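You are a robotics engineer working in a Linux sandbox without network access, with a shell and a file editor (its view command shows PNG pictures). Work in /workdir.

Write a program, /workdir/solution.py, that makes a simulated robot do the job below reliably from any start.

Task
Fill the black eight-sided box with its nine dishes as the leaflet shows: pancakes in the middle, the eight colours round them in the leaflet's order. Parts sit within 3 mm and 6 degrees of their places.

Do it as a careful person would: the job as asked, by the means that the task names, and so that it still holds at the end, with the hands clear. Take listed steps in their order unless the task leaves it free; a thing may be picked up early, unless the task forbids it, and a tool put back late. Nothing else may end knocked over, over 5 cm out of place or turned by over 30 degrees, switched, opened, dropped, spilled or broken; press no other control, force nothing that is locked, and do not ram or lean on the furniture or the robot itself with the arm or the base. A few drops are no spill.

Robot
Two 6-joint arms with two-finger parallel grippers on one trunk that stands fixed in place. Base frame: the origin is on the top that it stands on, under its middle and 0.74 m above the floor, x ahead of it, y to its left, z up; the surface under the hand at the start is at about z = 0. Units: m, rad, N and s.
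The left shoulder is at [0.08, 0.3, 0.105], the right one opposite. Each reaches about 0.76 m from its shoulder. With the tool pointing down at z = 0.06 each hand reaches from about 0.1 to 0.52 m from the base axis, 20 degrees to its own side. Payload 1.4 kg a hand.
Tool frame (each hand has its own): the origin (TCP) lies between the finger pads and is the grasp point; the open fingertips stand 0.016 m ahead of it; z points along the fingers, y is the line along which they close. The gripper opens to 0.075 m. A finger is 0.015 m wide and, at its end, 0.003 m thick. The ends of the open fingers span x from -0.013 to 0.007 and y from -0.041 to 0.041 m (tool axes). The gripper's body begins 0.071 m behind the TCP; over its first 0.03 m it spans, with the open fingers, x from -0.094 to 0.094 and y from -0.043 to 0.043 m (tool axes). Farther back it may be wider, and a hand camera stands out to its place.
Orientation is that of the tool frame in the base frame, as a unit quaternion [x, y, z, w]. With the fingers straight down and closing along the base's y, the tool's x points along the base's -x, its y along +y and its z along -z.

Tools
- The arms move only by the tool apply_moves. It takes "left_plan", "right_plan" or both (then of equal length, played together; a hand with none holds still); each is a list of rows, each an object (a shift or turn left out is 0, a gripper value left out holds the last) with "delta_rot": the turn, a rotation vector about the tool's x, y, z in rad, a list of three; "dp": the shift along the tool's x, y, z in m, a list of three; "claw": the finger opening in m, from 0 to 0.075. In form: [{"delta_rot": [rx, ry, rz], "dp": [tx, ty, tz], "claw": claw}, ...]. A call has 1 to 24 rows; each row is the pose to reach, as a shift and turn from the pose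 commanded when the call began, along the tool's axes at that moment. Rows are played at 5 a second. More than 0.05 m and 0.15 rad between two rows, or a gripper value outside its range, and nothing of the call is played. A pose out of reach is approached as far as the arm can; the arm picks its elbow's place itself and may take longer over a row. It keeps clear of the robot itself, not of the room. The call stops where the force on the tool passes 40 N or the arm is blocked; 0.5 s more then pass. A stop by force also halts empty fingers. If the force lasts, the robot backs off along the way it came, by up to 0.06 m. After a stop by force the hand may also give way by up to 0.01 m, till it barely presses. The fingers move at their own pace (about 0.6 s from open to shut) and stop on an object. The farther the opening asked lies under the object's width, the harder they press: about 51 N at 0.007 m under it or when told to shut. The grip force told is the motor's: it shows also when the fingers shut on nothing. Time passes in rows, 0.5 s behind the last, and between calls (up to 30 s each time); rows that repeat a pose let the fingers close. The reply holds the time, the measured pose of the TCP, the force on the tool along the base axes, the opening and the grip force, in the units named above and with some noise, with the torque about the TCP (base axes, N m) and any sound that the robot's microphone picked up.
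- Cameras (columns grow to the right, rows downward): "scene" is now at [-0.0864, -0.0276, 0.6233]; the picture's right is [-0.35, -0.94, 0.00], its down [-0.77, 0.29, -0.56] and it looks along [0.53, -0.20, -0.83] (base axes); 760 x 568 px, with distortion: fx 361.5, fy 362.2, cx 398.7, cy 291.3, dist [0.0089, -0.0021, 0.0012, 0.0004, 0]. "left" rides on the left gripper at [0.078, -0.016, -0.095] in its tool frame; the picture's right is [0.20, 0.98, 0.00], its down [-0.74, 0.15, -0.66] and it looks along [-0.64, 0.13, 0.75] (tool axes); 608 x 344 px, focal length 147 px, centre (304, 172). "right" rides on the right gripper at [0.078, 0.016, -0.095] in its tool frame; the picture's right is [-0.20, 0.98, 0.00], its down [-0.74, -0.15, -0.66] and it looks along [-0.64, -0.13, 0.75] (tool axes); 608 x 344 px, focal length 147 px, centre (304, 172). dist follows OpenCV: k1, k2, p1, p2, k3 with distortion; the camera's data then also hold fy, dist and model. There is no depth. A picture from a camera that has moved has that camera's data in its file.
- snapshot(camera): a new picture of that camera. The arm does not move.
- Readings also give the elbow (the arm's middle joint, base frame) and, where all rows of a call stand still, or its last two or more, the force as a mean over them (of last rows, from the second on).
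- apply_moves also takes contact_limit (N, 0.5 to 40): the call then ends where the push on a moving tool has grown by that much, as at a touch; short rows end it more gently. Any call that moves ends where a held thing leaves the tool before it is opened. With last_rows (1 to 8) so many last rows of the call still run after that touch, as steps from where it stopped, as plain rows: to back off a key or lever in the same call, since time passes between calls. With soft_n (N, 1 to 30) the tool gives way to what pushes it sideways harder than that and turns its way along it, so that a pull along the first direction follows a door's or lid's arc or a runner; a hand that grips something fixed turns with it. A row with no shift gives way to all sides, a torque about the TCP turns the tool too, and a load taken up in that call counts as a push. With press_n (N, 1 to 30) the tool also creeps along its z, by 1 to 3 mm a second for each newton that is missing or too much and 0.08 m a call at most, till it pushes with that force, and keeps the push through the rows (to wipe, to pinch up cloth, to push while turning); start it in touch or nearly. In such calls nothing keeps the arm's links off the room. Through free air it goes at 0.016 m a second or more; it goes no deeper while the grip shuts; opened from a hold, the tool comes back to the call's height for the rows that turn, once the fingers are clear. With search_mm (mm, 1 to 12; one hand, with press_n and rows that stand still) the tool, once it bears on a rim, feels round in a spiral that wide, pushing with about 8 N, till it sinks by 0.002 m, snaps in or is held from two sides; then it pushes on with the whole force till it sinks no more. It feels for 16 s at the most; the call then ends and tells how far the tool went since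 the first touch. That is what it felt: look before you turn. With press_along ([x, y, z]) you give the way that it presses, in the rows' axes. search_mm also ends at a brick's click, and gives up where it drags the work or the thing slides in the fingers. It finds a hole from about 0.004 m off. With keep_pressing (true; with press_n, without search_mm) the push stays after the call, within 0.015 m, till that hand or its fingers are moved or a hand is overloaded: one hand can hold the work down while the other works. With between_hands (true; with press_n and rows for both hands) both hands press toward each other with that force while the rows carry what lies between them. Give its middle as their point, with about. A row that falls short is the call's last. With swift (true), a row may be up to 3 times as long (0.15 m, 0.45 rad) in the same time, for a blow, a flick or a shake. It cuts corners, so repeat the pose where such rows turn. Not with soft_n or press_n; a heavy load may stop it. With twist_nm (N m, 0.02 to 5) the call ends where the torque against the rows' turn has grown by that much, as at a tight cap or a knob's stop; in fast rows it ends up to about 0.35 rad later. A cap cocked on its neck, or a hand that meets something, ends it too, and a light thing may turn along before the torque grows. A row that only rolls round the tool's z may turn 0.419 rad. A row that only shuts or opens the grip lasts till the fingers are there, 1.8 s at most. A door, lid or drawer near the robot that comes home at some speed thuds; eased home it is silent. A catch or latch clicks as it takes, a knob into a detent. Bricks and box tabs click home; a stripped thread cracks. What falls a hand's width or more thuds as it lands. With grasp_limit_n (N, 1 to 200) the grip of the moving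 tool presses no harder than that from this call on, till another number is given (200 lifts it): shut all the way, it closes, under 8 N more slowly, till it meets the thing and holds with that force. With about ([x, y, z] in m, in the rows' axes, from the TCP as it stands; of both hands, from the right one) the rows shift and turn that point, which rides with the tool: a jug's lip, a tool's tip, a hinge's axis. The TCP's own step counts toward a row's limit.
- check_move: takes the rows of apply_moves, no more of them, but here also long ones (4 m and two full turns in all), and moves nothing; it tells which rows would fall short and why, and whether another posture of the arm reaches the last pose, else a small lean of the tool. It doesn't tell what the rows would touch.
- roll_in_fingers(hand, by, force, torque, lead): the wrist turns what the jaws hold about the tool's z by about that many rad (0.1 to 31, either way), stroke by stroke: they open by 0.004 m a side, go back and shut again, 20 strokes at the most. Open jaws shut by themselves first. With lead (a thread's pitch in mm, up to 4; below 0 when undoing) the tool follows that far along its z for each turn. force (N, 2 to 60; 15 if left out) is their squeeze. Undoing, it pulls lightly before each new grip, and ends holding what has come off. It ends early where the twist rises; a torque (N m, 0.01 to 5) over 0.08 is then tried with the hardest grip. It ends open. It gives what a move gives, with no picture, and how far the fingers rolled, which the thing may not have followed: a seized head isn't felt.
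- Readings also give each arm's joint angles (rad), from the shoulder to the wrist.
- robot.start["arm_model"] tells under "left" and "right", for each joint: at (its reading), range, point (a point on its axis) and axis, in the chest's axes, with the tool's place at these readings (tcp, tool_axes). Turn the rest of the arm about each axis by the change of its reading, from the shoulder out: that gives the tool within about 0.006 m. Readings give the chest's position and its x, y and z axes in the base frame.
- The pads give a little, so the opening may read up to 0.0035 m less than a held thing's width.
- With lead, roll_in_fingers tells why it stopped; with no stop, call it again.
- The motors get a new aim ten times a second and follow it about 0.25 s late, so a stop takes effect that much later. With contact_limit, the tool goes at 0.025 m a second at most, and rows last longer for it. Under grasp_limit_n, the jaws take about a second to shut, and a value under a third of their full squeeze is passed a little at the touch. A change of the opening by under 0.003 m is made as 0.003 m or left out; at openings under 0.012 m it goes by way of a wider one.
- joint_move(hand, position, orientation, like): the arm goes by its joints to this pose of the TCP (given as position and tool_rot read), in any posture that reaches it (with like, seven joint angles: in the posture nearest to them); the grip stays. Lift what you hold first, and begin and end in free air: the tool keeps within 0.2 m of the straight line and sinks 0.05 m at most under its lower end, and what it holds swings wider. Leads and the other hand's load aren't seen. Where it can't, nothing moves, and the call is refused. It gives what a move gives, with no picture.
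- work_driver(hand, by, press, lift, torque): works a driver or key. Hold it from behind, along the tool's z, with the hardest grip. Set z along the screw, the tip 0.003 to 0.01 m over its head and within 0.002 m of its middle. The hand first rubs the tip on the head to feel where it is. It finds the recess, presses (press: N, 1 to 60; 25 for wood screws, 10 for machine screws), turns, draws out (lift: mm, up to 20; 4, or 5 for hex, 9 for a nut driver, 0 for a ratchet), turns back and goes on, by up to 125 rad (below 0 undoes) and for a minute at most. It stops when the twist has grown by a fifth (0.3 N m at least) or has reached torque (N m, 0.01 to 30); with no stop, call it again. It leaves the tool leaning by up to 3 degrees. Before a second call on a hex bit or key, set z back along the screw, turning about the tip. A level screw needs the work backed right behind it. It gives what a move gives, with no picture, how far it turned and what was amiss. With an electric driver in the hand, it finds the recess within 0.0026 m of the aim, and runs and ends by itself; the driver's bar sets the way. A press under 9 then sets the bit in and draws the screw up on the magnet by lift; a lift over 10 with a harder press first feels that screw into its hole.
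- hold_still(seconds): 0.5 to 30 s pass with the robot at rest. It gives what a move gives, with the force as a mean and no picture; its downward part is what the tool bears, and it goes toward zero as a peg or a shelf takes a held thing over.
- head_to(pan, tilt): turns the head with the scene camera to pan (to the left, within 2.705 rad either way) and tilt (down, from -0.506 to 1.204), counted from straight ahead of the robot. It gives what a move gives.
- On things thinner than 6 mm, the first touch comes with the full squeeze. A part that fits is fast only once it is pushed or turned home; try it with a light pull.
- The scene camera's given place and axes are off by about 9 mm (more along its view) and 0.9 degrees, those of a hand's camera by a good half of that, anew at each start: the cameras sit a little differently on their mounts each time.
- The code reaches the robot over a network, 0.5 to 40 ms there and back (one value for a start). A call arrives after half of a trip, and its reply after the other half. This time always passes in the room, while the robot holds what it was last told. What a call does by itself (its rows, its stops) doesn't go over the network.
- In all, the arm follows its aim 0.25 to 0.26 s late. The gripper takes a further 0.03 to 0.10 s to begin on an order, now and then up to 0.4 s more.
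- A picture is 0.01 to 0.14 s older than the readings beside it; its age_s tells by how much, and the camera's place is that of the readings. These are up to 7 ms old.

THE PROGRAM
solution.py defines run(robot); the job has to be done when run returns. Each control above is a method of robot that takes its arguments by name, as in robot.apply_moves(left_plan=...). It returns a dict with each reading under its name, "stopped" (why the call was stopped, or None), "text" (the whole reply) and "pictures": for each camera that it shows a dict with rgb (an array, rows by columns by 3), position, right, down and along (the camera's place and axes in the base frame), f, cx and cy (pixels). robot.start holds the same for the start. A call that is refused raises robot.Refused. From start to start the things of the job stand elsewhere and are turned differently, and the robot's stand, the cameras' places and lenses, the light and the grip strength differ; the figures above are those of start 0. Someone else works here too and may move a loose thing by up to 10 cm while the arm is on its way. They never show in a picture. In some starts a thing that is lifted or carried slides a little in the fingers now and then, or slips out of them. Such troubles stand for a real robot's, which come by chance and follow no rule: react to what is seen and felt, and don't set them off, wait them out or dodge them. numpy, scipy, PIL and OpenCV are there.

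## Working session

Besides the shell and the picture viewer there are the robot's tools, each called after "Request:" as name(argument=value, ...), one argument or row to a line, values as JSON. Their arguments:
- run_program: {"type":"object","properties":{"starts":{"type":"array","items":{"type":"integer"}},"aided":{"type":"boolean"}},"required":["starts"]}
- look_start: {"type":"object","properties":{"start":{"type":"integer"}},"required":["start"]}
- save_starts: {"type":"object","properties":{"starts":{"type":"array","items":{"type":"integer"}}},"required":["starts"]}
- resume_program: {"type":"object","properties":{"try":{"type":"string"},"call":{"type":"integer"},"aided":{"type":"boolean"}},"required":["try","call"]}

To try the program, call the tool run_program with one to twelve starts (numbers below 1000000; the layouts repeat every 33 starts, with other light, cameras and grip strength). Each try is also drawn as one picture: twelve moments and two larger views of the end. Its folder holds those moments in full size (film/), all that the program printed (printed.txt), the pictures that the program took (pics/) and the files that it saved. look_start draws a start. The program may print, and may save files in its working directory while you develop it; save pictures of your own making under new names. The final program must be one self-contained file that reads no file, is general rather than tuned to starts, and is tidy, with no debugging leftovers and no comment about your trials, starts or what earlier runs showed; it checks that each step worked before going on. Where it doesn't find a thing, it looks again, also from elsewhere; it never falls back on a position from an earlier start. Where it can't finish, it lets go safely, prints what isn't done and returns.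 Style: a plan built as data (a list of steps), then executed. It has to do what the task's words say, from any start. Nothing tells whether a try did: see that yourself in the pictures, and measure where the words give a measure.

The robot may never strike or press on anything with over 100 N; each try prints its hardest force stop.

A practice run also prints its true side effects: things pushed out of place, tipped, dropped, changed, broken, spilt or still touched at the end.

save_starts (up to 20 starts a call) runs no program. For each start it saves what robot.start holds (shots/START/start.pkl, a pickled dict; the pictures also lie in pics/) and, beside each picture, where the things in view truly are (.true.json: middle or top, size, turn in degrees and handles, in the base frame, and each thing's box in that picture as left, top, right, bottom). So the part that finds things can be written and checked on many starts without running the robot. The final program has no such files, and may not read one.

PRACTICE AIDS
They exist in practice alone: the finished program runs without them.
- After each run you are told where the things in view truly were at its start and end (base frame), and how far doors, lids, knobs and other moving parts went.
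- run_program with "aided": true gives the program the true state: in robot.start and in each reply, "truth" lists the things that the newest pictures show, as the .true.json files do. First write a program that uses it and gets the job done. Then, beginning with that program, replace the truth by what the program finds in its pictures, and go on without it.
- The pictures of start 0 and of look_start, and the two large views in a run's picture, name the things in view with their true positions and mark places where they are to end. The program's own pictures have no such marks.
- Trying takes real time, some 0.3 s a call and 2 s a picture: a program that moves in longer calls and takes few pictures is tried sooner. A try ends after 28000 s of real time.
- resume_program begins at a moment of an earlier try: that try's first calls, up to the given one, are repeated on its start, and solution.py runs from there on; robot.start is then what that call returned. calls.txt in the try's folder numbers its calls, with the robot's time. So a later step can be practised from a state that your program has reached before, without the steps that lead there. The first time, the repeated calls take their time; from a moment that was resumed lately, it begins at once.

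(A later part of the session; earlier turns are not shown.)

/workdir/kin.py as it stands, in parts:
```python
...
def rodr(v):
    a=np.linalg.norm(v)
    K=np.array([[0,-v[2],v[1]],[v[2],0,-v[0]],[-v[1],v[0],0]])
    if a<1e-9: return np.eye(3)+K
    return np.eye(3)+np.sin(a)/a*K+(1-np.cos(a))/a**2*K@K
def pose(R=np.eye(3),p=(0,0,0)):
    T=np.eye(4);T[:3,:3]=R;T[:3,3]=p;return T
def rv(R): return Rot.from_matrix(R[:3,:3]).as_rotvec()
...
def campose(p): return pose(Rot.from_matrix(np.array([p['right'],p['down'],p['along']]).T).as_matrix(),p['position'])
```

View /workdir/tmp/a.png

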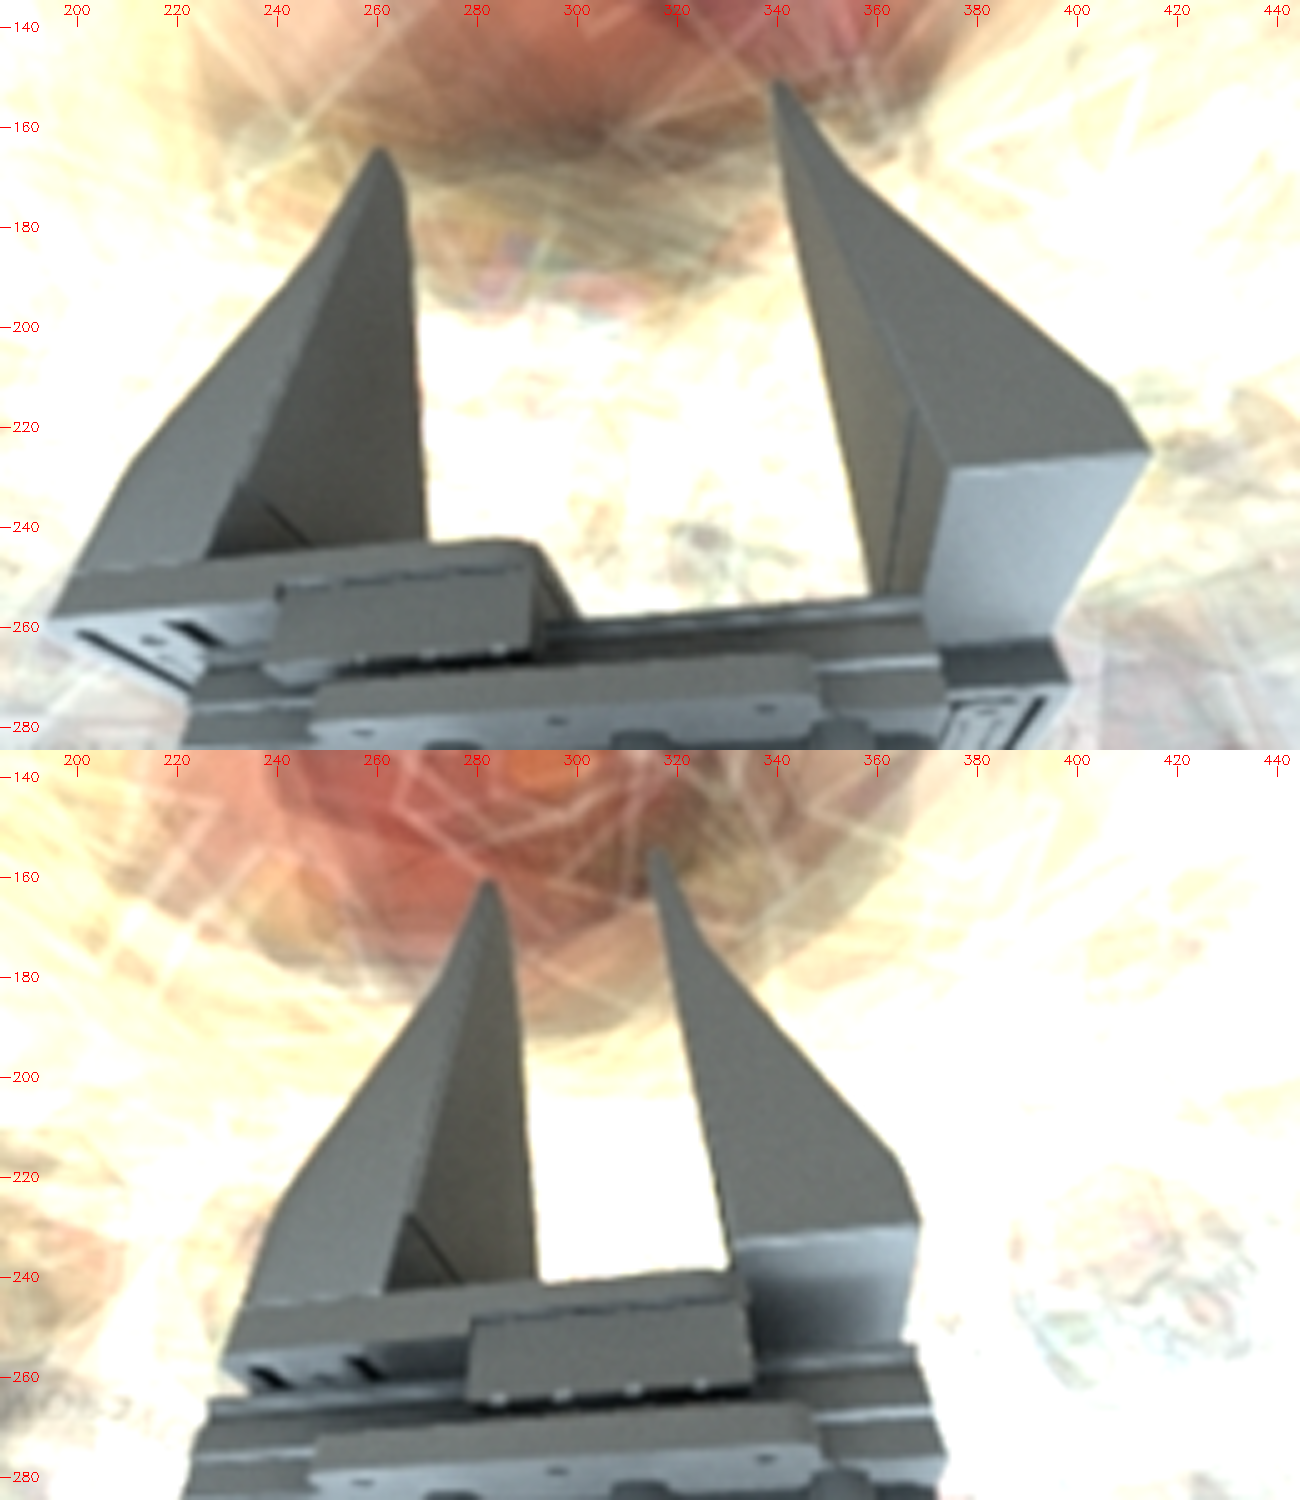

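View /workdir/tmp/b.png

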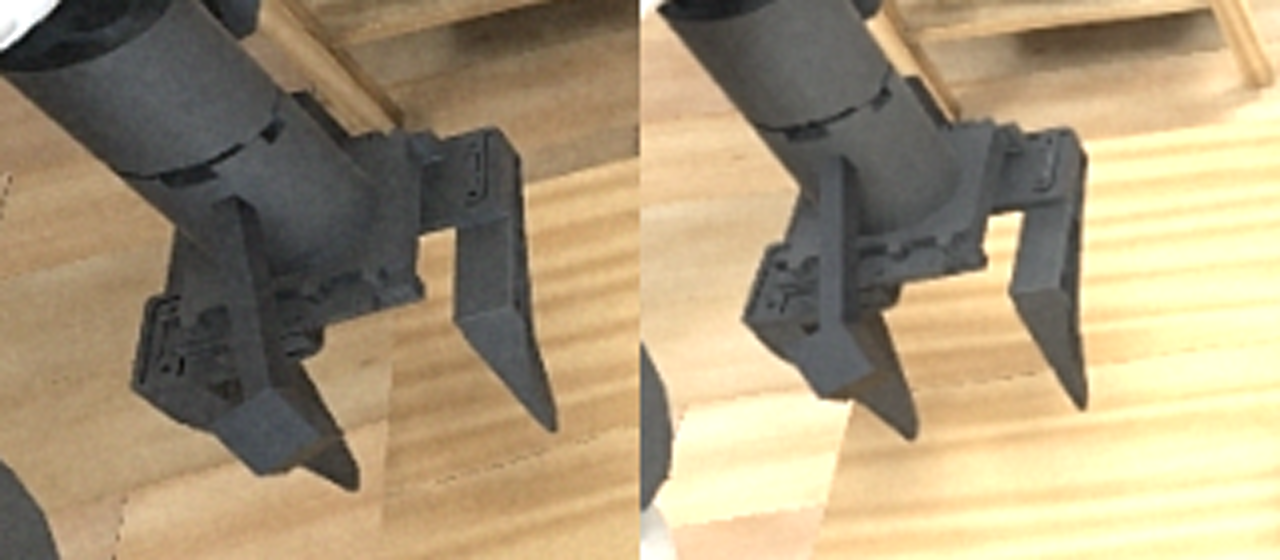

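```bash
cd /workdir && cat > edge.py <<'EOF'
import cv2
from scipy.spatial import ConvexHull, cKDTree
from scipy.special import ndtr

def inv(T):
    return pose(T[:3, :3].T, -T[:3, :3].T @ T[:3, 3])
def at(T, P):
    return np.asarray(P) @ T[:3, :3].T + T[:3, 3]
def nudge(v):
    return pose(rodr(np.asarray(v[3:], float)), v[:3])
def twist(T):
    return np.r_[T[:3, 3], rv(T)]

class Shape:
    """Edges cut into short pieces, and convex solids that hide what lies behind them."""
    def __init__(self, edges, solids, piece=0.004, counts=None):
        ends, gain, self.counts = [], [], []
        for i, (a, b, g) in enumerate(edges):
            n = counts[i] if counts else max(1, round(np.linalg.norm(np.subtract(b, a)) / piece))
            P = np.linspace(a, b, n + 1)
            ends += list(zip(P[:-1], P[1:])); gain += [g] * n; self.counts.append(n)
        self.ends, self.gain = np.array(ends), np.array(gain, float)
        self.edge_of = np.repeat(np.arange(len(edges)), self.counts)
        planes = [np.unique(ConvexHull(s).equations.round(7), axis=0) for s in solids]
        most = max(map(len, planes))
        self.planes = np.array([np.resize(p, (most, 4)) for p in planes])
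        corners = np.vstack(solids)
        self.middle = (corners.min(0) + corners.max(0)) / 2
        self.radius = np.linalg.norm(corners - self.middle, axis=1).max()

    def hides(self, T, P):
        """Which of the points P lie behind this shape at pose T (all in the camera's frame)."""
        out = np.zeros(len(P), bool)
        c, far = at(T, self.middle), np.linalg.norm(P, axis=1)
        along = P @ c / far
        near = np.nonzero((c @ c - along ** 2 < self.radius ** 2) & (along - self.radius < far))[0]
        eye = inv(T)[:3, 3]
        normals = self.planes[..., :3].transpose(1, 0, 2)
        start = (normals @ eye + self.planes[..., 3].T + 1e-4)[..., None]
        rate = normals @ (P[near] @ T[:3, :3]).T + 1e-12
        t = -start / rate
        enter = np.where(rate < 0, t, 0).max(0)
        leave = np.where(rate > 0, t, 1).min(0)
        out[near] = (enter < np.minimum(leave, 1)).any(0)
        return out

def ring(apothem):
    a = np.radians(22.5 + 45 * np.arange(8))
    return apothem / np.cos(np.pi / 8) * np.c_[np.cos(a), np.sin(a)]
def wedge(length, half, inset=0.0):
    x = length / 2 - inset
    wide = half - inset * (np.tan(np.pi / 8) + 1 / np.cos(np.pi / 8))
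    slim = wide - 2 * x * np.tan(np.pi / 8)
    return np.array([[x, -wide], [x, wide], [-x, slim], [-x, -slim]])
def level(outline, z):
    return np.c_[outline, np.full(len(outline), z)]
def loop(outline, z, gain):
    P = level(outline, z)
    return [(a, b, gain) for a, b in zip(P, np.roll(P, -1, 0))]
def walls(outer, inner, top, floor):
    n = len(outer)
    quads = [np.array([outer[i], outer[(i + 1) % n], inner[(i + 1) % n], inner[i]]) for i in range(n)]
    return [np.vstack([level(q, 0), level(q, top)]) for q in quads] + [np.vstack([level(outer, 0), level(outer, floor)])]
def dish_shape(outer, inner, top, food, foot=0.0, **kw):
    edges = loop(outer, top, 1) + loop(inner, top, 1) + loop(outer, foot, 0.5) + loop(inner, food, 0)
    edges += [(a, b, 1) for a, b in zip(level(outer, foot), level(outer, top))]
    return Shape(edges, walls(outer, inner, top, food), **kw)
def box_shape(outer, inner, top, floor, hub, rib, foot=0.0, **kw):
    edges = loop(ring(outer), top, 1) + loop(ring(inner), top, 1) + loop(ring(outer), foot, 0.5) + loop(ring(inner), floor, 0.3)
    for side in (-1, 1):
        edges += loop(ring(hub + side * 0.00075), rib, 0.5)
        for a, b in zip(ring(hub), ring(inner)):
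            off = side * 0.00075 * np.array([-a[1], a[0]]) / np.linalg.norm(a)
            edges.append((np.r_[a + off, rib], np.r_[b + off, rib], 0.5))
    return Shape(edges, walls(ring(outer), ring(inner), top, floor), piece=0.005, **kw)

class View:
    STEP = 0.75
    ACROSS = STEP * np.arange(-6, 7)
    def __init__(self, picture, blur=1.0):
        self.rgb = cv2.GaussianBlur(picture['rgb'].astype(np.float32), (0, 0), 0.5)
        self.blur = blur
        self.K = np.array([[picture['f'], 0, picture['cx'] - 0.5], [0, picture.get('fy', picture['f']), picture['cy'] - 0.5], [0, 0, 1]])
        self.dist = np.array(picture.get('dist', np.zeros(5)), float)
    def project(self, P):
        x, y = np.moveaxis(P[..., :2] / np.maximum(P[..., 2:], 1e-3), -1, 0)
        k1, k2, p1, p2, k3 = self.dist
        r = np.minimum(x * x + y * y, 4)
        s = 1 + r * (k1 + r * (k2 + r * k3))
        u, v = x * s + 2 * p1 * x * y + p2 * (r + 2 * x * x), y * s + p1 * (r + 2 * y * y) + 2 * p2 * x * y
        return np.stack([u, v], -1) * np.diag(self.K)[:2] + self.K[:2, 2]
    def colours(self, uv):
        flat = uv.reshape(len(uv), -1, 2).astype(np.float32)
        return cv2.remap(self.rgb, flat, None, cv2.INTER_LINEAR, borderMode=cv2.BORDER_REPLICATE).reshape(uv.shape[:-1] + (3,))
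    def inside(self, uv, margin):
        return ((uv > margin) & (uv < np.array(self.rgb.shape[1::-1]) - 1 - margin)).all(-1)

class Edges:
    """The visible edge pieces of some bodies, each with the steps that a cut across it meets."""
    def __init__(self, view, bodies):
        self.view = view
        ends = np.vstack([at(T, s.ends) for s, T in bodies])
        gain = np.hstack([s.gain for s, _ in bodies])
        owner = np.repeat(np.arange(len(bodies)), [len(s.gain) for s, _ in bodies])
        index = np.hstack([np.arange(len(s.gain)) for s, _ in bodies])
        P = ends.mean(1)
        keep = np.nonzero(view.inside(view.project(P), 4) & (P[:, 2] > 0.03))[0]
        for s, T in bodies:
            keep = keep[~s.hides(T, P[keep])]
        uv = view.project(ends[keep])
        mid, run = uv.mean(1), uv[:, 1] - uv[:, 0]
        size = np.linalg.norm(run, axis=1) + 1e-9
        tangent = run / size[:, None]
        normal = tangent @ [[0, 1], [-1, 0]]
        used = (gain[keep] > 0) & (size > 0.7)
        near = cKDTree(mid).query(mid[used], k=min(28, len(mid)))[1]
        t, n = tangent[used][:, None, None], normal[used][:, None, None]
        rel = uv[near] - mid[used][:, None, None]
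        a, b = (rel * t).sum(-1), (rel * n).sum(-1)
        crosses = a[..., 0] * a[..., 1] < 0
        where = b[..., 0] + (b[..., 1] - b[..., 0]) * a[..., 0] / np.where(crosses, a[..., 0] - a[..., 1], 1)
        where = np.where(crosses & (np.abs(where) < 6), where, 99)
        first = np.argsort(np.abs(where), axis=1)[:, :5]
        near, where = np.take_along_axis(near, first, 1), np.take_along_axis(where, first, 1)
        slant = np.maximum(np.abs((tangent[near] * t[:, 0]).sum(-1)), 0.3)
        self.P, self.owner, self.gain, self.index = (x[keep][used] for x in (P, owner, gain, index))
        self.mid, self.normal, self.size = mid[used], normal[used], size[used]
        self.taps = (run[used][:, None] * np.array([-0.33, 0, 0.33])[:, None])
        x = (view.ACROSS[:, None] - where[:, None]) * slant[:, None] / view.blur
        steps = ndtr(x)
        self.steps = steps - steps.mean(1, keepdims=True)
        own = (owner[keep][near] == self.owner[:, None]) & (slant > 0.9) & (gain[keep][near] > 0)
        slopes = np.exp(-x * x / 2) / (2.5066 * view.blur)
        self.slopes = slopes * own[:, None]
        self.loose = slopes * ~own[:, None]
        back = self.steps.transpose(0, 2, 1)
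        self.solve = np.linalg.solve(back @ self.steps + 0.01 * np.eye(where.shape[1]), back)

    def cuts(self, across, pick=slice(None)):
        uv = self.mid[pick, None, None] + self.taps[pick, None] + across[:, None, None] * self.normal[pick, None, None]
        return self.view.colours(uv).mean(2)

    def shifts(self):
        """How far each piece lies off its edge in the picture (px), and how much that counts."""
        y = self.cuts(self.view.ACROSS)
        y -= y.mean(1, keepdims=True)
        height = self.solve @ y
        rest = y - self.steps @ height
        g = -self.slopes @ height
        g -= g.mean(1, keepdims=True)
        g -= self.steps @ (self.solve @ g)
        gg = (g * g).sum((1, 2)) + 1e-6
        shift = np.clip((g * rest).sum((1, 2)) / gg, -1.5, 1.5)
        noise = 4 + ((rest - g * shift[:, None, None]) ** 2).sum(2).mean(1)
        return shift, self.gain * np.minimum(self.size / 4, 1) / (0.15 ** 2 + 2 * noise / gg)

    def matches(self, pick, reach):
        """How well the picked pieces match when slid across their edges, step by step."""
        n = int(reach / self.view.STEP)
        y = self.cuts(self.view.STEP * np.arange(-n - 6, n + 7), pick)
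        y = np.lib.stride_tricks.sliding_window_view(y, 13, axis=1)
        y = (y - y.mean(-1, keepdims=True)).reshape(len(y), -1, 13)
        told = (y @ (self.steps[pick] @ self.solve[pick]) * y).sum(-1).reshape(len(y), -1, 3).sum(-1)
        whole = (y * y).sum(-1).reshape(len(y), -1, 3).sum(-1)
        return told / (whole + 1500 + 4 * (whole - told))

    def rates(self, pick, T):
        """Pixels across each picked edge piece per shift and turn of its body, in the body's axes."""
        P, n = self.P[pick], self.normal[pick] * self.view.K[0, 0]
        push = np.c_[n, -(n * P[:, :2]).sum(1) / P[:, 2]] / P[:, 2:] @ T[:3, :3]
        return np.c_[push, np.cross(at(inv(T), P), push)]
EOF
cat > tmp/lib.py <<'EOF'
import sys,os,pickle,json,time; os.chdir('/workdir')
exec(open('kin.py').read()); exec(open('edge.py').read())
np.set_printoptions(precision=2,suppress=True,linewidth=220)
def rz(a): return rodr(np.array([0,0,a]))
def draw(view,E,scale=3,w=None,crop=None):
    im=cv2.resize(np.clip(view.rgb*1.3,0,255).astype(np.uint8),None,fx=scale,fy=scale,interpolation=cv2.INTER_CUBIC)
    for i,m in enumerate(E.mid):
        c=(0,255,255) if w is None else (int(255*(1-min(1,w[i]/15))),int(255*min(1,w[i]/15)),255)
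        cv2.circle(im,tuple(np.round(((m+.5)*scale-.5)*16).astype(int)),14,c,-1,cv2.LINE_AA,4)
    if crop: im=im[crop[1]*scale:crop[3]*scale,crop[0]*scale:crop[2]*scale]
    return im
def save(name,im): cv2.imwrite('tmp/'+name+'.png',im[...,::-1])
# finger: vertices in finger frame (inner face y=0, back towards +y)
FP=np.array([0.0018,0.016, 0.0045,0.008, 0.030,-0.048, 0.0022,0.0085,-0.004,0.026,0.024,-0.040,0.022,0.008])
def finger_shape(p,counts=None):
    tip=[p[0],0,p[1]];sh=[p[2],0,p[3]];base=[p[4],0,p[5]]
    k=(p[4]-p[2])/(p[5]-p[3])
    def xat(z): return p[2]+k*(z-p[3])
    tipb=[p[0],p[6],p[1]]; knee=[xat(p[8]),p[7],p[8]]; heel=[xat(p[11]),p[10],p[11]]
    ed=[];m=np.array([-1,1,1])
    for s in (np.ones(3),m):
        ed+=[(np.array(a)*s,np.array(b)*s,g) for a,b,g in [(tip,sh,1),(sh,base,1),(tipb,knee,1),(knee,heel,1),(tip,tipb,1)]]
    ed+=[(np.array(tip),np.array(tip)*m,1)]
    A=np.array([tip,tipb,sh,knee,[knee[0],0,knee[2]]]);B=np.array([knee,[knee[0],0,knee[2]],heel,base,[base[0],heel[1]+.002,base[2]]])
    return Shape(ed,[np.vstack([A,A*m]),np.vstack([B,B*m])],piece=0.003,counts=counts)
def fingers(w): return [pose(p=[0,w/2,0]),pose(rz(np.pi),[0,-w/2,0])]
def nominal(h):
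    s=1 if h=='right' else -1
    return pose(Rot.from_matrix([[-0.2032*s,-0.7386,-0.6428],[0.9791,-0.1532*s,-0.1334*s],[0,-0.6566,0.7543]]).as_matrix(),[0.078,0.0162*s,-0.095])
def slide(E,pick,reach):
    M=E.matches(pick,reach*1.42); n=(M.shape[1]-1)//2
    g=np.arange(-reach,reach+.01,0.75); D=np.stack(np.meshgrid(g,g),-1).reshape(-1,2)
    idx=np.clip(np.round(E.normal[pick]@D.T/0.75).astype(int)+n,0,2*n)
    w=E.gain[pick]*np.minimum(E.size[pick],5)
    sc=w@np.take_along_axis(M,idx,1)/w.sum()
    return D[sc.argmax()],sc.max()
def peaks(E,pick,reach):
    M=E.matches(pick,reach); n=(M.shape[1]-1)//2; s=0.75*np.arange(-n,n+1)
    k=(M*(1-0.3*(s/reach)**2)).argmax(1)
    return s[k],M[np.arange(len(M)),k]*E.gain[pick]
def robust(J,s,w,prior,off,scale):
    d=np.zeros(J.shape[1])
    for _ in range(5):
        ww=w/(1+((s-J@d)/scale)**2)
        H=(J.T*ww)@J
        d=np.linalg.solve(H+prior,J.T@(ww*s)-prior@off)
    return d,H,ww
EOF
cat > tmp/t4.py <<'EOF'
exec(open('/workdir/tmp/lib.py').read())
L=pickle.load(open('runs/005_start2/log.pkl','rb'))
P=[e for e in L if e['kind']=='pic' and e['tag']=='view']
box=box_shape(0.095,0.088,0.029,0.005,0.029,0.006)
F=finger_shape(FP)
ims=[]
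for e in [P[3],P[4]]:
    v=View(e['pic']);C=campose(e['pic'])
    t=[x for x in L[0]['start']['truth'] if 'box' in x['name']][0]
    T=inv(C)@pose(rz(np.radians(t['yaw'])),t['centre'][:2]+[0]);T0=T.copy()
    fb=[(F,inv(nominal('right'))@f) for f in fingers(e['r']['right_width'])]
    t0=time.time()
    for it in range(12):
        E=Edges(v,[(box,T)]+fb); pk=E.owner==0; J=E.rates(pk,T)
        if it==0:
            d,sc=slide(E,pk,20); s=E.normal[pk]@d; w=np.ones(len(s));scale=5;print(d,sc)
        elif it<6: s,w=peaks(E,pk,[0,9,6,4,3,2][it]);scale=[0,3,2,1.5,1,1][it]
        else: s,w=E.shifts();s=s[pk];w=w[pk];scale=0.4
        d,H,ww=robust(J,s,w,np.diag(1/np.array([.02]*3+[.05]*3)**2),twist(inv(T0)@T),scale)
        T=T@nudge(d)
    print(time.time()-t0,twist(inv(T0)@T)*1e3,np.sqrt(np.diag(np.linalg.inv(H)))*1e3)
    ims.append(draw(v,E,3,E.shifts()[1],(170,0,440,270)))
save('a',np.hstack(ims))
EOF
python3 tmp/t4.py
```

```text
[-19.25   4.  ] 0.3225650030243334
0.2489027976989746 [   7.98  -17.44    1.59 -174.63  -11.06   43.23] [0.03 0.03 0.09 1.54 1.99 0.97]
[ 1.75 -6.5 ] 0.41306248442230425
0.27809643745422363 [  4.38   1.79  -6.56 -63.9  -63.71  37.72] [0.03 0.03 0.05 1.31 1.24 0.65]
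```

View /workdir/tmp/a.png

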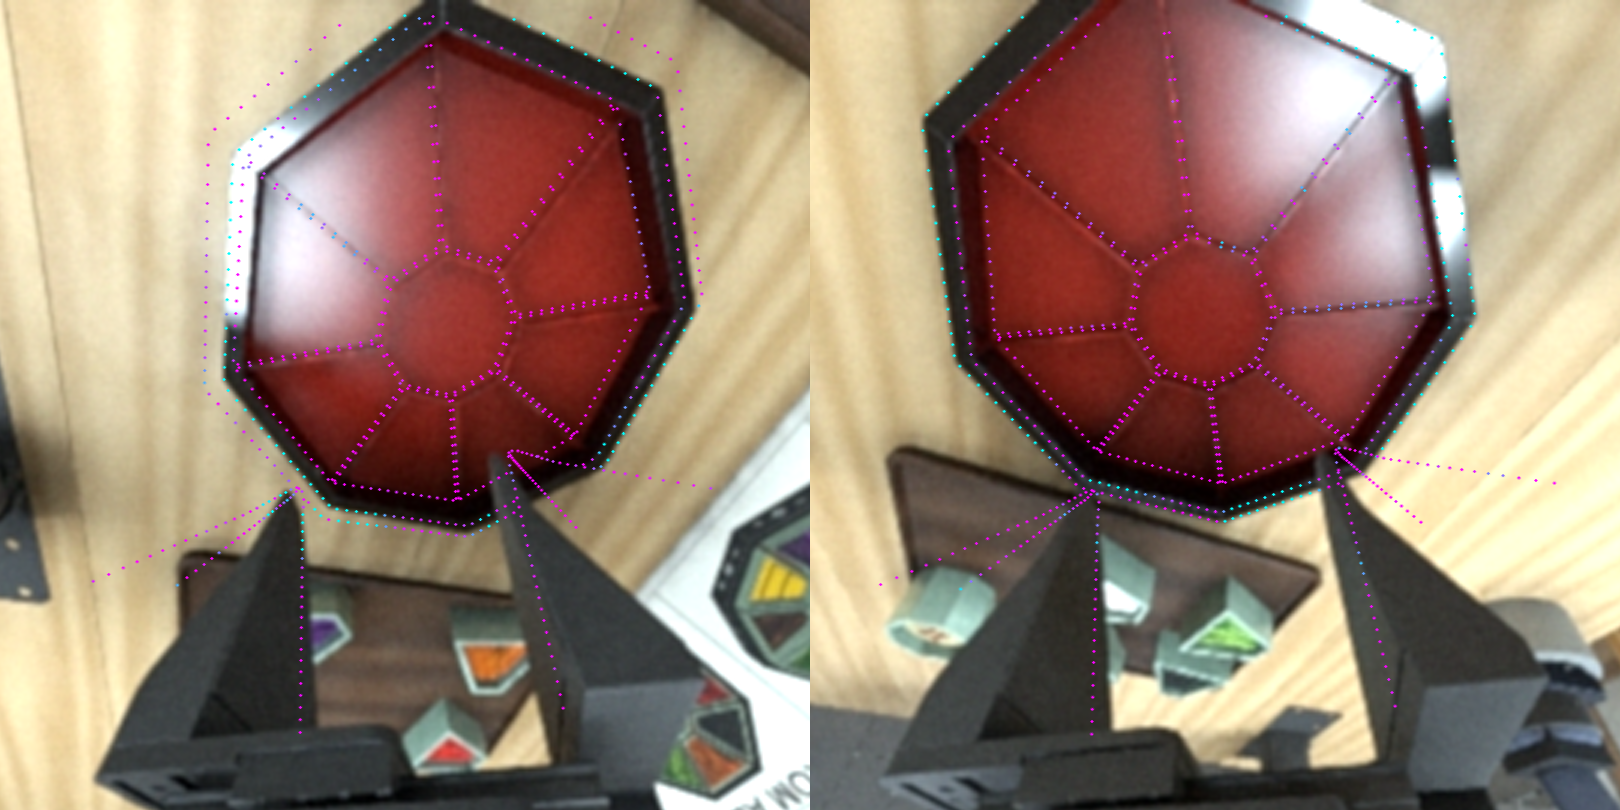

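```bash
cd /workdir && cat > tmp/t5.py <<'EOF'
exec(open('/workdir/tmp/lib.py').read())
M=nominal('right')
def ray(u,v): return M[:3,:3]@np.array([(u-303.5)/146.7,(v-171.5)/146.7,1])
def tri(a,b,s):
    A=[];B=[]
    for (u,v),w in ((a,.075),(b,.03)):
        d=ray(u,v);d/=np.linalg.norm(d);N=np.eye(3)-np.outer(d,d);A.append(N);B.append(N@(M[:3,3]-[0,s*w/2,0]))
    return np.linalg.lstsq(np.vstack(A),np.hstack(B),rcond=None)[0]*1e3
print('Ltip',tri((260.5,164.3),(282,160.8),-1),'Rtip',tri((339.8,150.5),(315.5,154),1))
print('Lheel',tri((211,226),(241.6,223),-1),'Rknee',tri((354,169),(324,172),1),'heel1',tri((407,212),(363.6,216),1),'heel2',tri((414.6,224.6),(368.4,229),1),'base',tri((374.3,228.4),(331.4,233),1))
def onplane(u,v,y):
    d=ray(u,v);return (M[:3,3]+d*(y-M[1,3])/d[1])*1e3
for uv in [(260.5,164.3),(265,172),(270,242.5),(225.5,245.5),(253,181)]: print(uv,onplane(*uv,-0.0375-0.0035))
EOF
python3 tmp/t5.py
```

```text
Ltip [-2.75 -7.2  20.96] Rtip [-1.03 -3.64 19.65]
Lheel [ -0.6  -26.67 -44.36] Rknee [  1.16   1.5  -10.12] heel1 [ -0.02  19.34 -49.63] heel2 [ -0.95  19.71 -56.64] base [ -1.32   0.28 -56.54]
(260.5, 164.3) [  2.22 -41.    13.96]
(265, 172) [ -8.63 -41.    15.05]
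(270, 242.5) [-48.55 -41.   -37.09]
(225.5, 245.5) [  7.03 -41.   -61.91]
(253, 181) [  4.09 -41.   -10.25]
```

```bash
cd /workdir && cat >> tmp/lib.py <<'EOF'
FP=np.array([2.5,-8,14.5,-48.5,5,3,3,6,-10,23,-49,23,-3.0,14.0])*1e-3
def finger_shape(p,side,counts=None):
    ax,bx,bz,cx,dx,t,kx,ky,kz,hy,hz,gy,mx,az=p
    m=np.array([1,side,1])
    A,M,B,C,D=[ax,0,az],[mx,0,0.016],[bx,0,bz],[cx,0,-0.037],[dx,0,-0.056]
    xat=lambda z: ax+(dx-ax)*(z-az)/(-0.056-az)
    A2,Kn,H,G=[ax,t,az],[xat(kz),ky,kz],[xat(hz),hy,hz],[dx,gy,-0.056]
    ed=[(A,M,1),(M,B,1),(B,C,1),(A,D,1),(A,A2,1),(A2,Kn,1),(Kn,H,1)]
    ed+=[(H,G,1 if side>0 else 0),(G,D,1 if side>0 else 0)]
    far=[bx+(cx-bx)*(kz-bz)/(-0.037-bz),0,kz];K0=[Kn[0],0,kz]
    s1=np.array([A,M,B,A2,Kn,K0,far,[far[0],0.003,kz]]);s2=np.array([Kn,K0,far,H,G,D,C,[cx,0.012,-0.037],[-0.06,0,-0.056],[-0.06,0.02,-0.056]])
    return Shape([(np.array(a)*m,np.array(b)*m,g) for a,b,g in ed],[s1*m,s2*m],piece=0.003,counts=counts)
def fingers(w): return [pose(p=[0,w/2,0]),pose(p=[0,-w/2,0])]
def block(lo,hi): return np.array([[x,y,z] for x in (lo[0],hi[0]) for y in (lo[1],hi[1]) for z in (lo[2],hi[2])])
PALM=Shape([([0,0,-.07],[0,0.004,-.07],0)],[block([-0.09,-0.062,-0.2],[0.003,0.062,-0.060])])
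EOF
cat > tmp/t6.py <<'EOF'
exec(open('/workdir/tmp/lib.py').read())
groups=[]
for i in range(36):
    s=pickle.load(open(f'shots/{i}/start.pkl','rb'))
    for h in ['left','right']: groups.append((h,[(View(s['pictures'][h]),s[h+'_width'])]))
for run in ['runs/005_start2','runs/005_start6']:
    L=pickle.load(open(run+'/log.pkl','rb'))
    for h in ['left','right']:
        P=[e for e in L if e['kind']=='pic' and e['h']==h and e['cam']==h and e['tag']!='rep' and e['r'][h+'_width']>0.01]
        groups.append((h,[(View(e['pic']),e['r'][h+'_width']) for e in P[-22:]]))
p=FP.copy();counts=[finger_shape(p,s).counts for s in (1,-1)]
mounts=[np.zeros(6) for g in groups]
prior=np.diag(1/np.array([.003]*3+[.006]*3)**2)
for it in range(16):
    F=[finger_shape(p,s,c) for s,c in zip((1,-1),counts)]
    dP=[np.stack([(finger_shape(p+1e-5*e,s,c).ends.mean(1)-f.ends.mean(1))/1e-5 for e in np.eye(len(p))],-1) for s,c,f in zip((1,-1),counts,F)]
    HH=np.eye(len(p))/0.003**2;bb=-HH@(p-FP);keep=[];res=[]
    for gi,(h,pics) in enumerate(groups):
        Tt=inv(nominal(h))@nudge(mounts[gi]);Js=[];Ps=[];ss=[];ws=[];EE=[]
        for v,w in pics:
            E=Edges(v,[(f,Tt@T) for f,T in zip(F,fingers(w))]+[(PALM,Tt)]);pk=E.owner<2
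            J=E.rates(pk,Tt);Js.append(J)
            Ps.append(np.array([j[:3]@dP[o][i] for j,o,i in zip(J,E.owner,E.index)]))
            if it==0: d,sc=slide(E,pk,12);s=E.normal@d;wt=np.ones(len(s))*.3;scale=5
            elif it<6: s,wt=peaks(E,pk,[0,6,5,4,3,2][it]);scale=[0,3,2,1.5,1,1][it]
            else: s,wt=E.shifts();scale=0.4
            ss.append(s);ws.append(wt/np.sqrt(len(pics))/3);EE.append(E)
            if it==15: res+=[(o,F[o].edge_of[i],a,b) for o,i,a,b in zip(E.owner,E.index,s,wt)]
        J,Pm,s,wt=np.vstack(Js),np.vstack(Ps),np.hstack(ss),np.hstack(ws)
        d,H,ww=robust(J,s,wt,prior,mounts[gi],scale)
        Hi=np.linalg.inv(H+prior);X=(J.T*ww)@Pm
        HH+=(Pm.T*ww)@Pm-X.T@Hi@X;bb+=Pm.T@(ww*(s-J@d));keep.append((d,Hi@X,EE))
    dp=np.linalg.solve(HH,bb) if it>1 else np.zeros(len(p))
    p+=dp
    for gi,(d,G,_) in enumerate(keep): mounts[gi]=mounts[gi]+d-G@dp
    if it%5==0: print(it,p*1e3)
M=np.array(mounts)*1e3;print('mean',M.mean(0),'std',M.std(0));print(M[-4:]);print(M[[4,5,12,13]])
res=np.array(res)
for o in (0,1): print([ '%.2f/%.0f'%(np.average(res[k,2],weights=res[k,3]),res[k,3].mean()) if k.any() else '-' for k in [(res[:,0]==o)&(res[:,1]==e) for e in range(9)]])
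np.save('tmp/fp.npy',p)
ims=[draw(E.view,E,4,None,(190,130,430,270)) for E in [keep[-3][2][-1],keep[-3][2][-2],keep[0][2][0],keep[14][2][0]]]
save('a',np.vstack([np.hstack(ims[:2]),np.hstack(ims[2:])]))
EOF
python3 tmp/t6.py
```

```text
0 [  2.5  -8.   14.5 -48.5   5.    3.    3.    6.  -10.   23.  -49.   23.   -3.   14. ]
5 [  6.07  -6.76  15.42 -43.84  11.2    2.46   3.     6.14 -12.37  18.94 -49.77  20.92  -3.04  16.23]
10 [  6.32 -13.47   6.93 -43.24  11.83   2.34   3.     5.97 -13.59  18.16 -49.82  20.2   -4.79  16.04]
15 [  6.46 -15.79   3.59 -42.8   11.84   2.26   3.     5.92 -14.03  17.25 -47.55  19.99  -4.37  15.55]
mean [ 0.1   0.59 -1.31  0.77  0.18  1.44] std [ 3.83  3.56  4.41 11.41  5.57  4.83]
[[ -7.58   4.57   2.2  -13.46  -9.24   2.47]
 [ -6.87  -4.74   2.89  15.72  -8.49  -5.1 ]
 [  4.12   7.29  -4.41 -19.85  -2.4    5.13]
 [  5.04  -0.87 -10.86  23.95  -0.69  -1.46]]
[[ -7.81   4.61   2.47 -10.93  -4.06   3.61]
 [ -7.27  -4.66   3.48  13.63  -5.77  -3.8 ]
 [  3.96   7.15  -4.29 -20.91   1.62   0.11]
 [ -3.87  -8.01   3.    19.65   7.78  -7.94]]
['0.20/17', '0.07/18', '-0.09/13', '-0.04/6', '0.09/11', '-0.09/14', '-0.08/18', '0.03/17', '-0.08/1']
['0.04/13', '0.05/22', '0.13/16', '0.01/9', '-0.43/10', '0.02/15', '0.06/19', '-', '-']
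```

View /workdir/tmp/a.png

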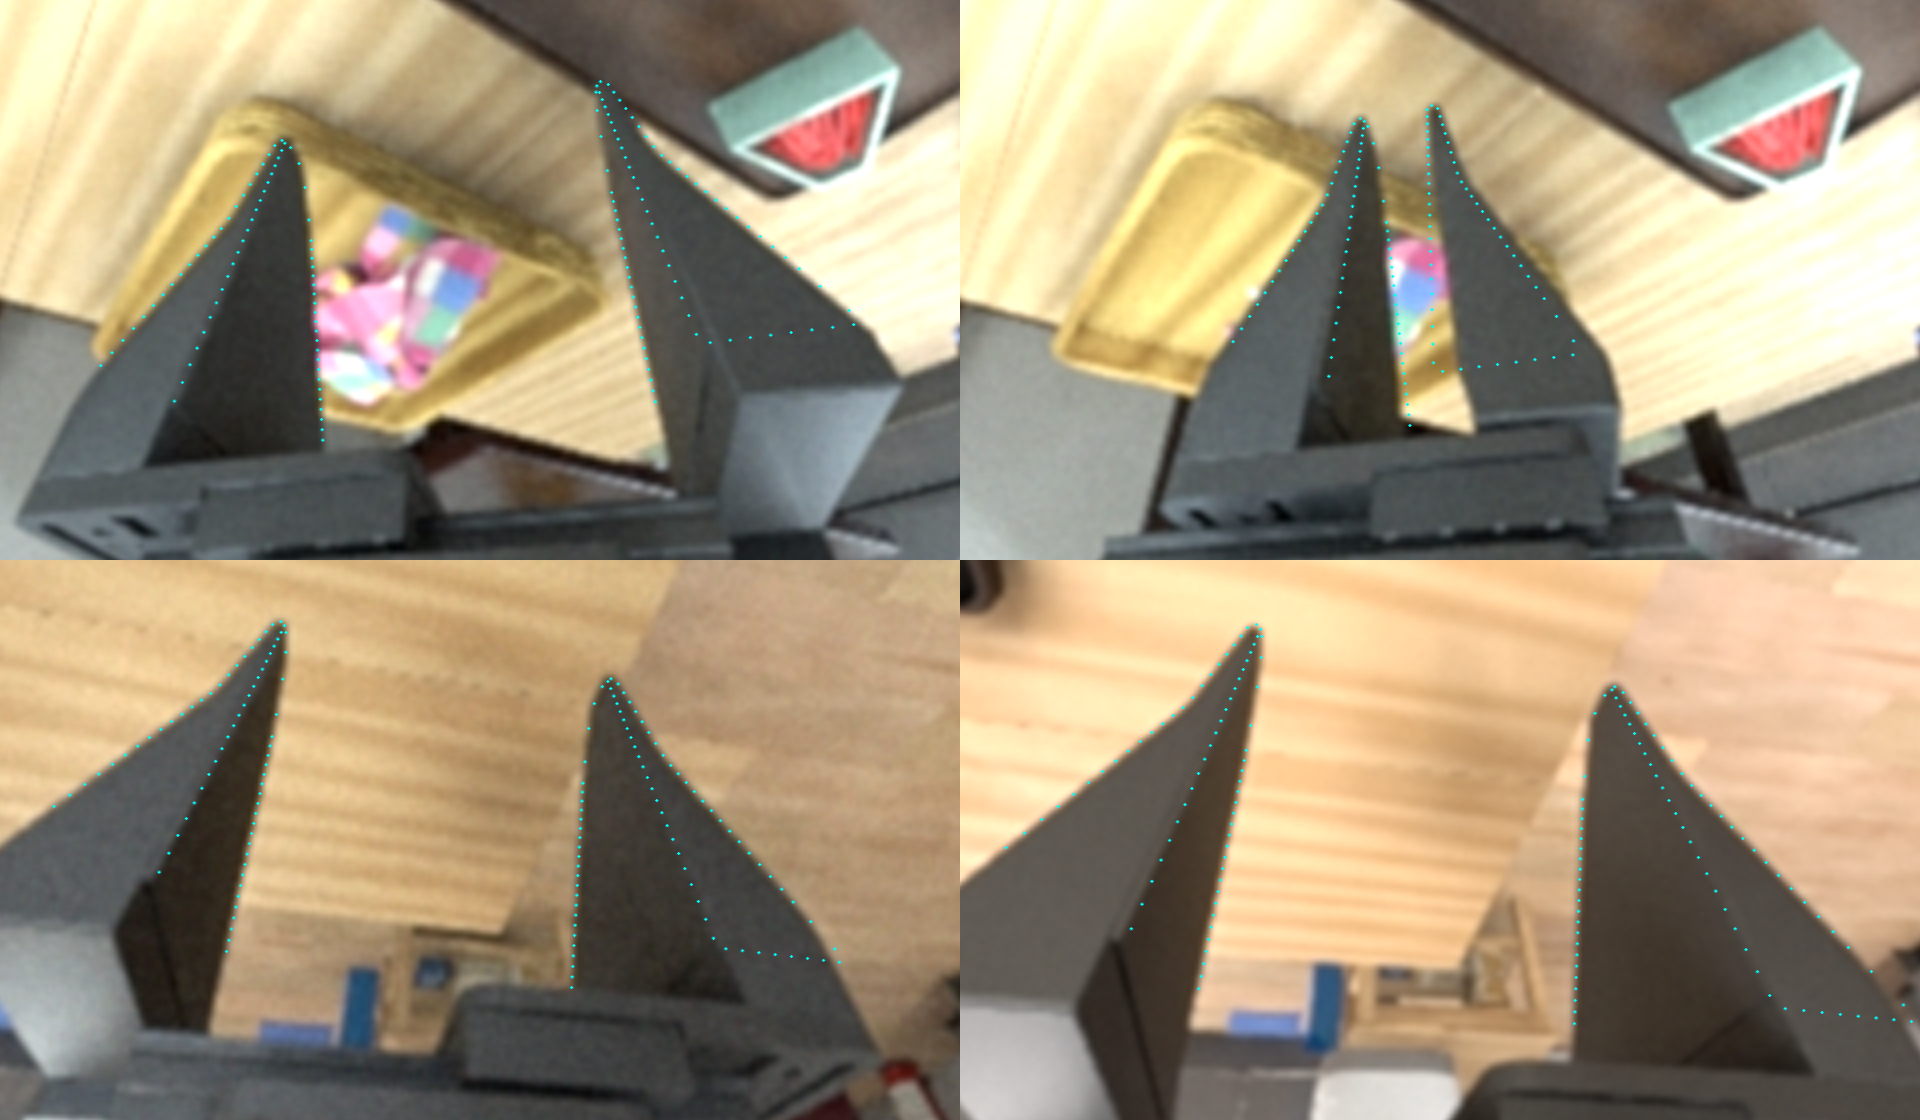

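```bash
cd /workdir && cat >> tmp/lib.py <<'EOF'
FP=np.array([6.4,-12,9,-43,7,2.3,5.9,-14,19,-52,21,-4,15.5,-62,0,0])*1e-3
def finger_shape(p,side,counts=None,near=True):
    ax,bx,bz,cx,dx,t,ky,kz,hy,hz,gy,mx,az,dz,kx,hx=p
    m=np.array([1,side,1])
    A,M,B,C,D=[ax,0,az],[mx,0,0.016],[bx,0,bz],[cx,0,-0.037],[dx,0,dz]
    xat=lambda z: ax+(dx-ax)*(z-az)/(dz-az)
    A2,Kn,H,G=[ax,t,az],[xat(kz)+kx,ky,kz],[xat(hz)+hx,hy,hz],[dx+hx,gy,dz]
    ed=[(A,M,1),(M,B,1),(B,C,1),(A,D,1),(A,A2,1),(A2,Kn,1),(Kn,H,1)]
    ed+=[(H,G,1 if near else 0),(G,D,1 if near else 0)]
    far=[bx+(cx-bx)*(kz-bz)/(-0.037-bz),0,kz];K0=[xat(kz),0,kz]
    s1=np.array([A,M,B,A2,Kn,K0,far,[far[0],0.003,kz],[mx,t,0.016]]);s2=np.array([Kn,K0,far,[far[0],0.003,kz],H,G,D,C,[cx,0.008,-0.037],[-0.06,0,dz],[-0.06,0.012,dz]])
    S=Shape([(np.array(a)*m,np.array(b)*m,g) for a,b,g in ed],[s1*m,s2*m],piece=0.003,counts=counts)
    return S
PALM=Shape([([0,0,-.07],[0,0.004,-.07],0)],[block([-0.09,-0.062,-0.2],[0.003,0.062,-0.066])])
EOF
python3 - <<'EOF'
s=open('/workdir/tmp/t6.py').read()
s=s.replace("F=[finger_shape(p,s,c) for s,c in zip((1,-1),counts)]","FF={h:[finger_shape(p,s,c,(s>0)==(h=='right')) for s,c in zip((1,-1),counts)] for h in ('left','right')};F=FF['right']")
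s=s.replace("Tt=inv(nominal(h))@nudge(mounts[gi]);","F=FF[h];Tt=nudge(mounts[gi])@inv(nominal(h));")
s=s.replace("J=E.rates(pk,Tt);Js.append(J)","J=E.rates(pk,Tt);Js.append(E.rates(pk,np.eye(4)))")
s=s.replace("[.003]*3+[.006]*3","[.004]*3+[.007]*3").replace("range(16)","range(26)").replace("it==15","it==25")
s=s.replace("res+=[(o,F[o]","res+=[(o if h=='right' else 1-o,F[o]")
s=s.replace("print(M[-4:])","print(M[0::2].mean(0),M[1::2].mean(0));print(M[-4:])")
s=s.replace("HH=np.eye(len(p))/0.003**2","HH=np.eye(len(p))/0.002**2")
open('/workdir/tmp/t6.py','w').write(s)
EOF
python3 tmp/t6.py
```

```text
0 [  6.4 -12.    9.  -43.    7.    2.3   5.9 -14.   19.  -52.   21.   -4.   15.5 -62.    0.    0. ]
5 [  7.22 -11.73   7.51 -42.61  12.     2.01   5.98 -13.41  22.01 -55.5   22.19  -2.2   13.38 -63.36  -0.96  -2.27]
10 [  6.49 -15.67   2.95 -42.21  12.76   2.35   5.57 -15.16  20.54 -57.04  20.09  -3.72  15.07 -64.21   0.55  -0.47]
15 [  6.19 -16.13   2.45 -42.18  12.94   2.57   5.49 -15.16  20.3  -57.11  19.82  -3.95  15.59 -64.28   0.83  -0.26]
20 [  6.11 -16.14   2.47 -42.19  12.99   2.64   5.48 -15.15  20.26 -57.11  19.77  -3.99  15.71 -64.31   0.89  -0.25]
25 [  6.08 -16.15   2.47 -42.2   13.     2.66   5.47 -15.15  20.25 -57.11  19.76  -4.    15.74 -64.32   0.9   -0.24]
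mean [ 0.6   0.59 -1.12 -2.7  -0.98 -0.17] std [ 3.09  2.59  5.37  5.68  9.31 10.6 ]
[-0.2   0.79 -0.95 -2.73  6.38  8.7 ] [ 1.4   0.39 -1.29 -2.68 -8.33 -9.04]
[[  1.72   3.45   7.38 -11.28   8.92   8.71]
 [ -2.26   2.32   7.57 -12.69  -7.48 -13.65]
 [  5.94   0.04  -4.81  -7.97  15.17  16.67]
 [  0.47   2.63 -10.89  -6.71 -18.56 -18.22]]
[[  1.51   3.94   7.48  -8.76   9.85   8.  ]
 [ -1.97   2.62   8.06  -9.95  -8.33 -11.86]
 [  5.41   0.31  -4.53  -5.99  18.36  14.68]
 [ -0.19   3.42 -10.67   0.1  -13.41 -18.8 ]]
['0.13/10', '0.00/19', '-0.01/19', '0.01/6', '-0.26/15', '-0.09/11', '0.01/19', '0.04/14', '0.14/7']
['0.08/13', '0.07/22', '0.05/17', '-0.03/8', '-0.12/12', '-0.02/13', '-0.00/21', '-', '-']
```

```bash
cd /workdir && cat >> tmp/lib.py <<'EOF'
FP=np.array([6.1,-16,2.5,-42.2,13,2.6,5.5,-15,20.2,-57,19.8,-4,15.7,-64.3,0.9,-0.2,0,0,0])*1e-3
def finger_shape(p,side,counts=None,near=True):
    ax,bx,bz,cx,dx,t,ky,kz,hy,hz,gy,mx,az,dz,kx,hx,y0,y1,y2=p
    m=np.array([1,side,1])
    A,M,B,C,D=[ax,y0,az],[mx,y0,0.016],[bx,y0+y2*.3,bz],[cx,y0+y2,-0.037],[dx,y0+y1,dz]
    xat=lambda z: ax+(dx-ax)*(z-az)/(dz-az)
    A2,Kn,H,G=[ax,t,az],[xat(kz)+kx,ky,kz],[xat(hz)+hx,hy,hz],[dx+hx,gy,dz]
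    ed=[(A,M,1),(M,B,1),(B,C,1),(A,D,1),(A,A2,1),(A2,Kn,1),(Kn,H,1)]
    ed+=[(H,G,1 if near else 0),(G,D,1 if near else 0)]
    mix=lambda a,b:np.add(a,np.subtract(b,a)*(kz-a[2])/(b[2]-a[2]))
    far=mix(B,C);K0=mix(A,D);up=np.array([0,0.002,0])
    s1=np.array([A,M,B,A2,Kn,K0,far,far+up,M+up]);s2=np.array([Kn,K0,far,far+up,H,G,D,C,C+3*up,[-0.06,y0+max(y1,y2),dz],[-0.06,0.012,dz]])
    return Shape([(np.array(a)*m,np.array(b)*m,g) for a,b,g in ed],[s1*m,s2*m],piece=0.003,counts=counts)
EOF
python3 tmp/t6.py
```

```text
0 [  6.1 -16.    2.5 -42.2  13.    2.6   5.5 -15.   20.2 -57.   19.8  -4.   15.7 -64.3   0.9  -0.2   0.    0.    0. ]
5 [  6.56 -16.83   2.38 -48.5    8.82   2.97   7.32 -12.51  24.69 -54.82  24.53  -2.15  14.84 -62.33   0.18  -1.07  -0.07   3.28   1.97]
10 [  6.94 -20.11  -0.09 -51.53   8.28   2.93   7.6  -10.95  25.1  -53.1   25.09  -3.38  16.15 -60.85  -0.07  -0.67   0.02   3.44   2.59]
15 [  7.   -20.37  -0.45 -51.52   8.23   2.9    7.6  -10.96  25.1  -53.11  25.1   -3.43  16.07 -60.85  -0.09  -0.63   0.03   3.44   2.59]
20 [  7.01 -20.4   -0.49 -51.51   8.23   2.89   7.6  -10.97  25.1  -53.11  25.1   -3.43  16.06 -60.85  -0.09  -0.63   0.03   3.44   2.59]
25 [  7.01 -20.4   -0.5  -51.51   8.23   2.89   7.6  -10.97  25.1  -53.11  25.1   -3.44  16.06 -60.85  -0.09  -0.63   0.03   3.44   2.59]
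mean [ 0.8   1.73 -0.45 -0.39 -1.46 -0.55] std [3.32 3.04 5.72 4.77 4.82 5.73]
[ 1.29  2.13 -0.13  0.13 -2.42  0.26] [ 0.32  1.33 -0.77 -0.91 -0.5  -1.35]
[[  2.52   5.8    8.99  -1.72   3.45  -2.33]
 [ -2.55   4.45   9.41  -3.89  -5.62  -0.69]
 [  7.19   1.53  -3.8   -4.56   6.61   2.01]
 [ -1.21   4.45 -10.    -1.42  -6.5   -8.84]]
[[  3.     5.89   8.82  -1.03  -0.2   -1.74]
 [ -3.29   4.47   9.4   -3.11  -0.14  -2.86]
 [  7.56   1.32  -3.8   -5.36   4.29   3.48]
 [ -1.67   4.44 -10.14  -0.95  -3.17  -9.18]]
['0.19/10', '0.04/19', '-0.03/21', '0.01/7', '-0.07/16', '-0.09/11', '-0.01/22', '0.07/20', '0.12/8']
['0.01/13', '0.07/21', '0.06/19', '-0.03/8', '0.02/12', '-0.01/12', '0.00/21', '-', '-']
```

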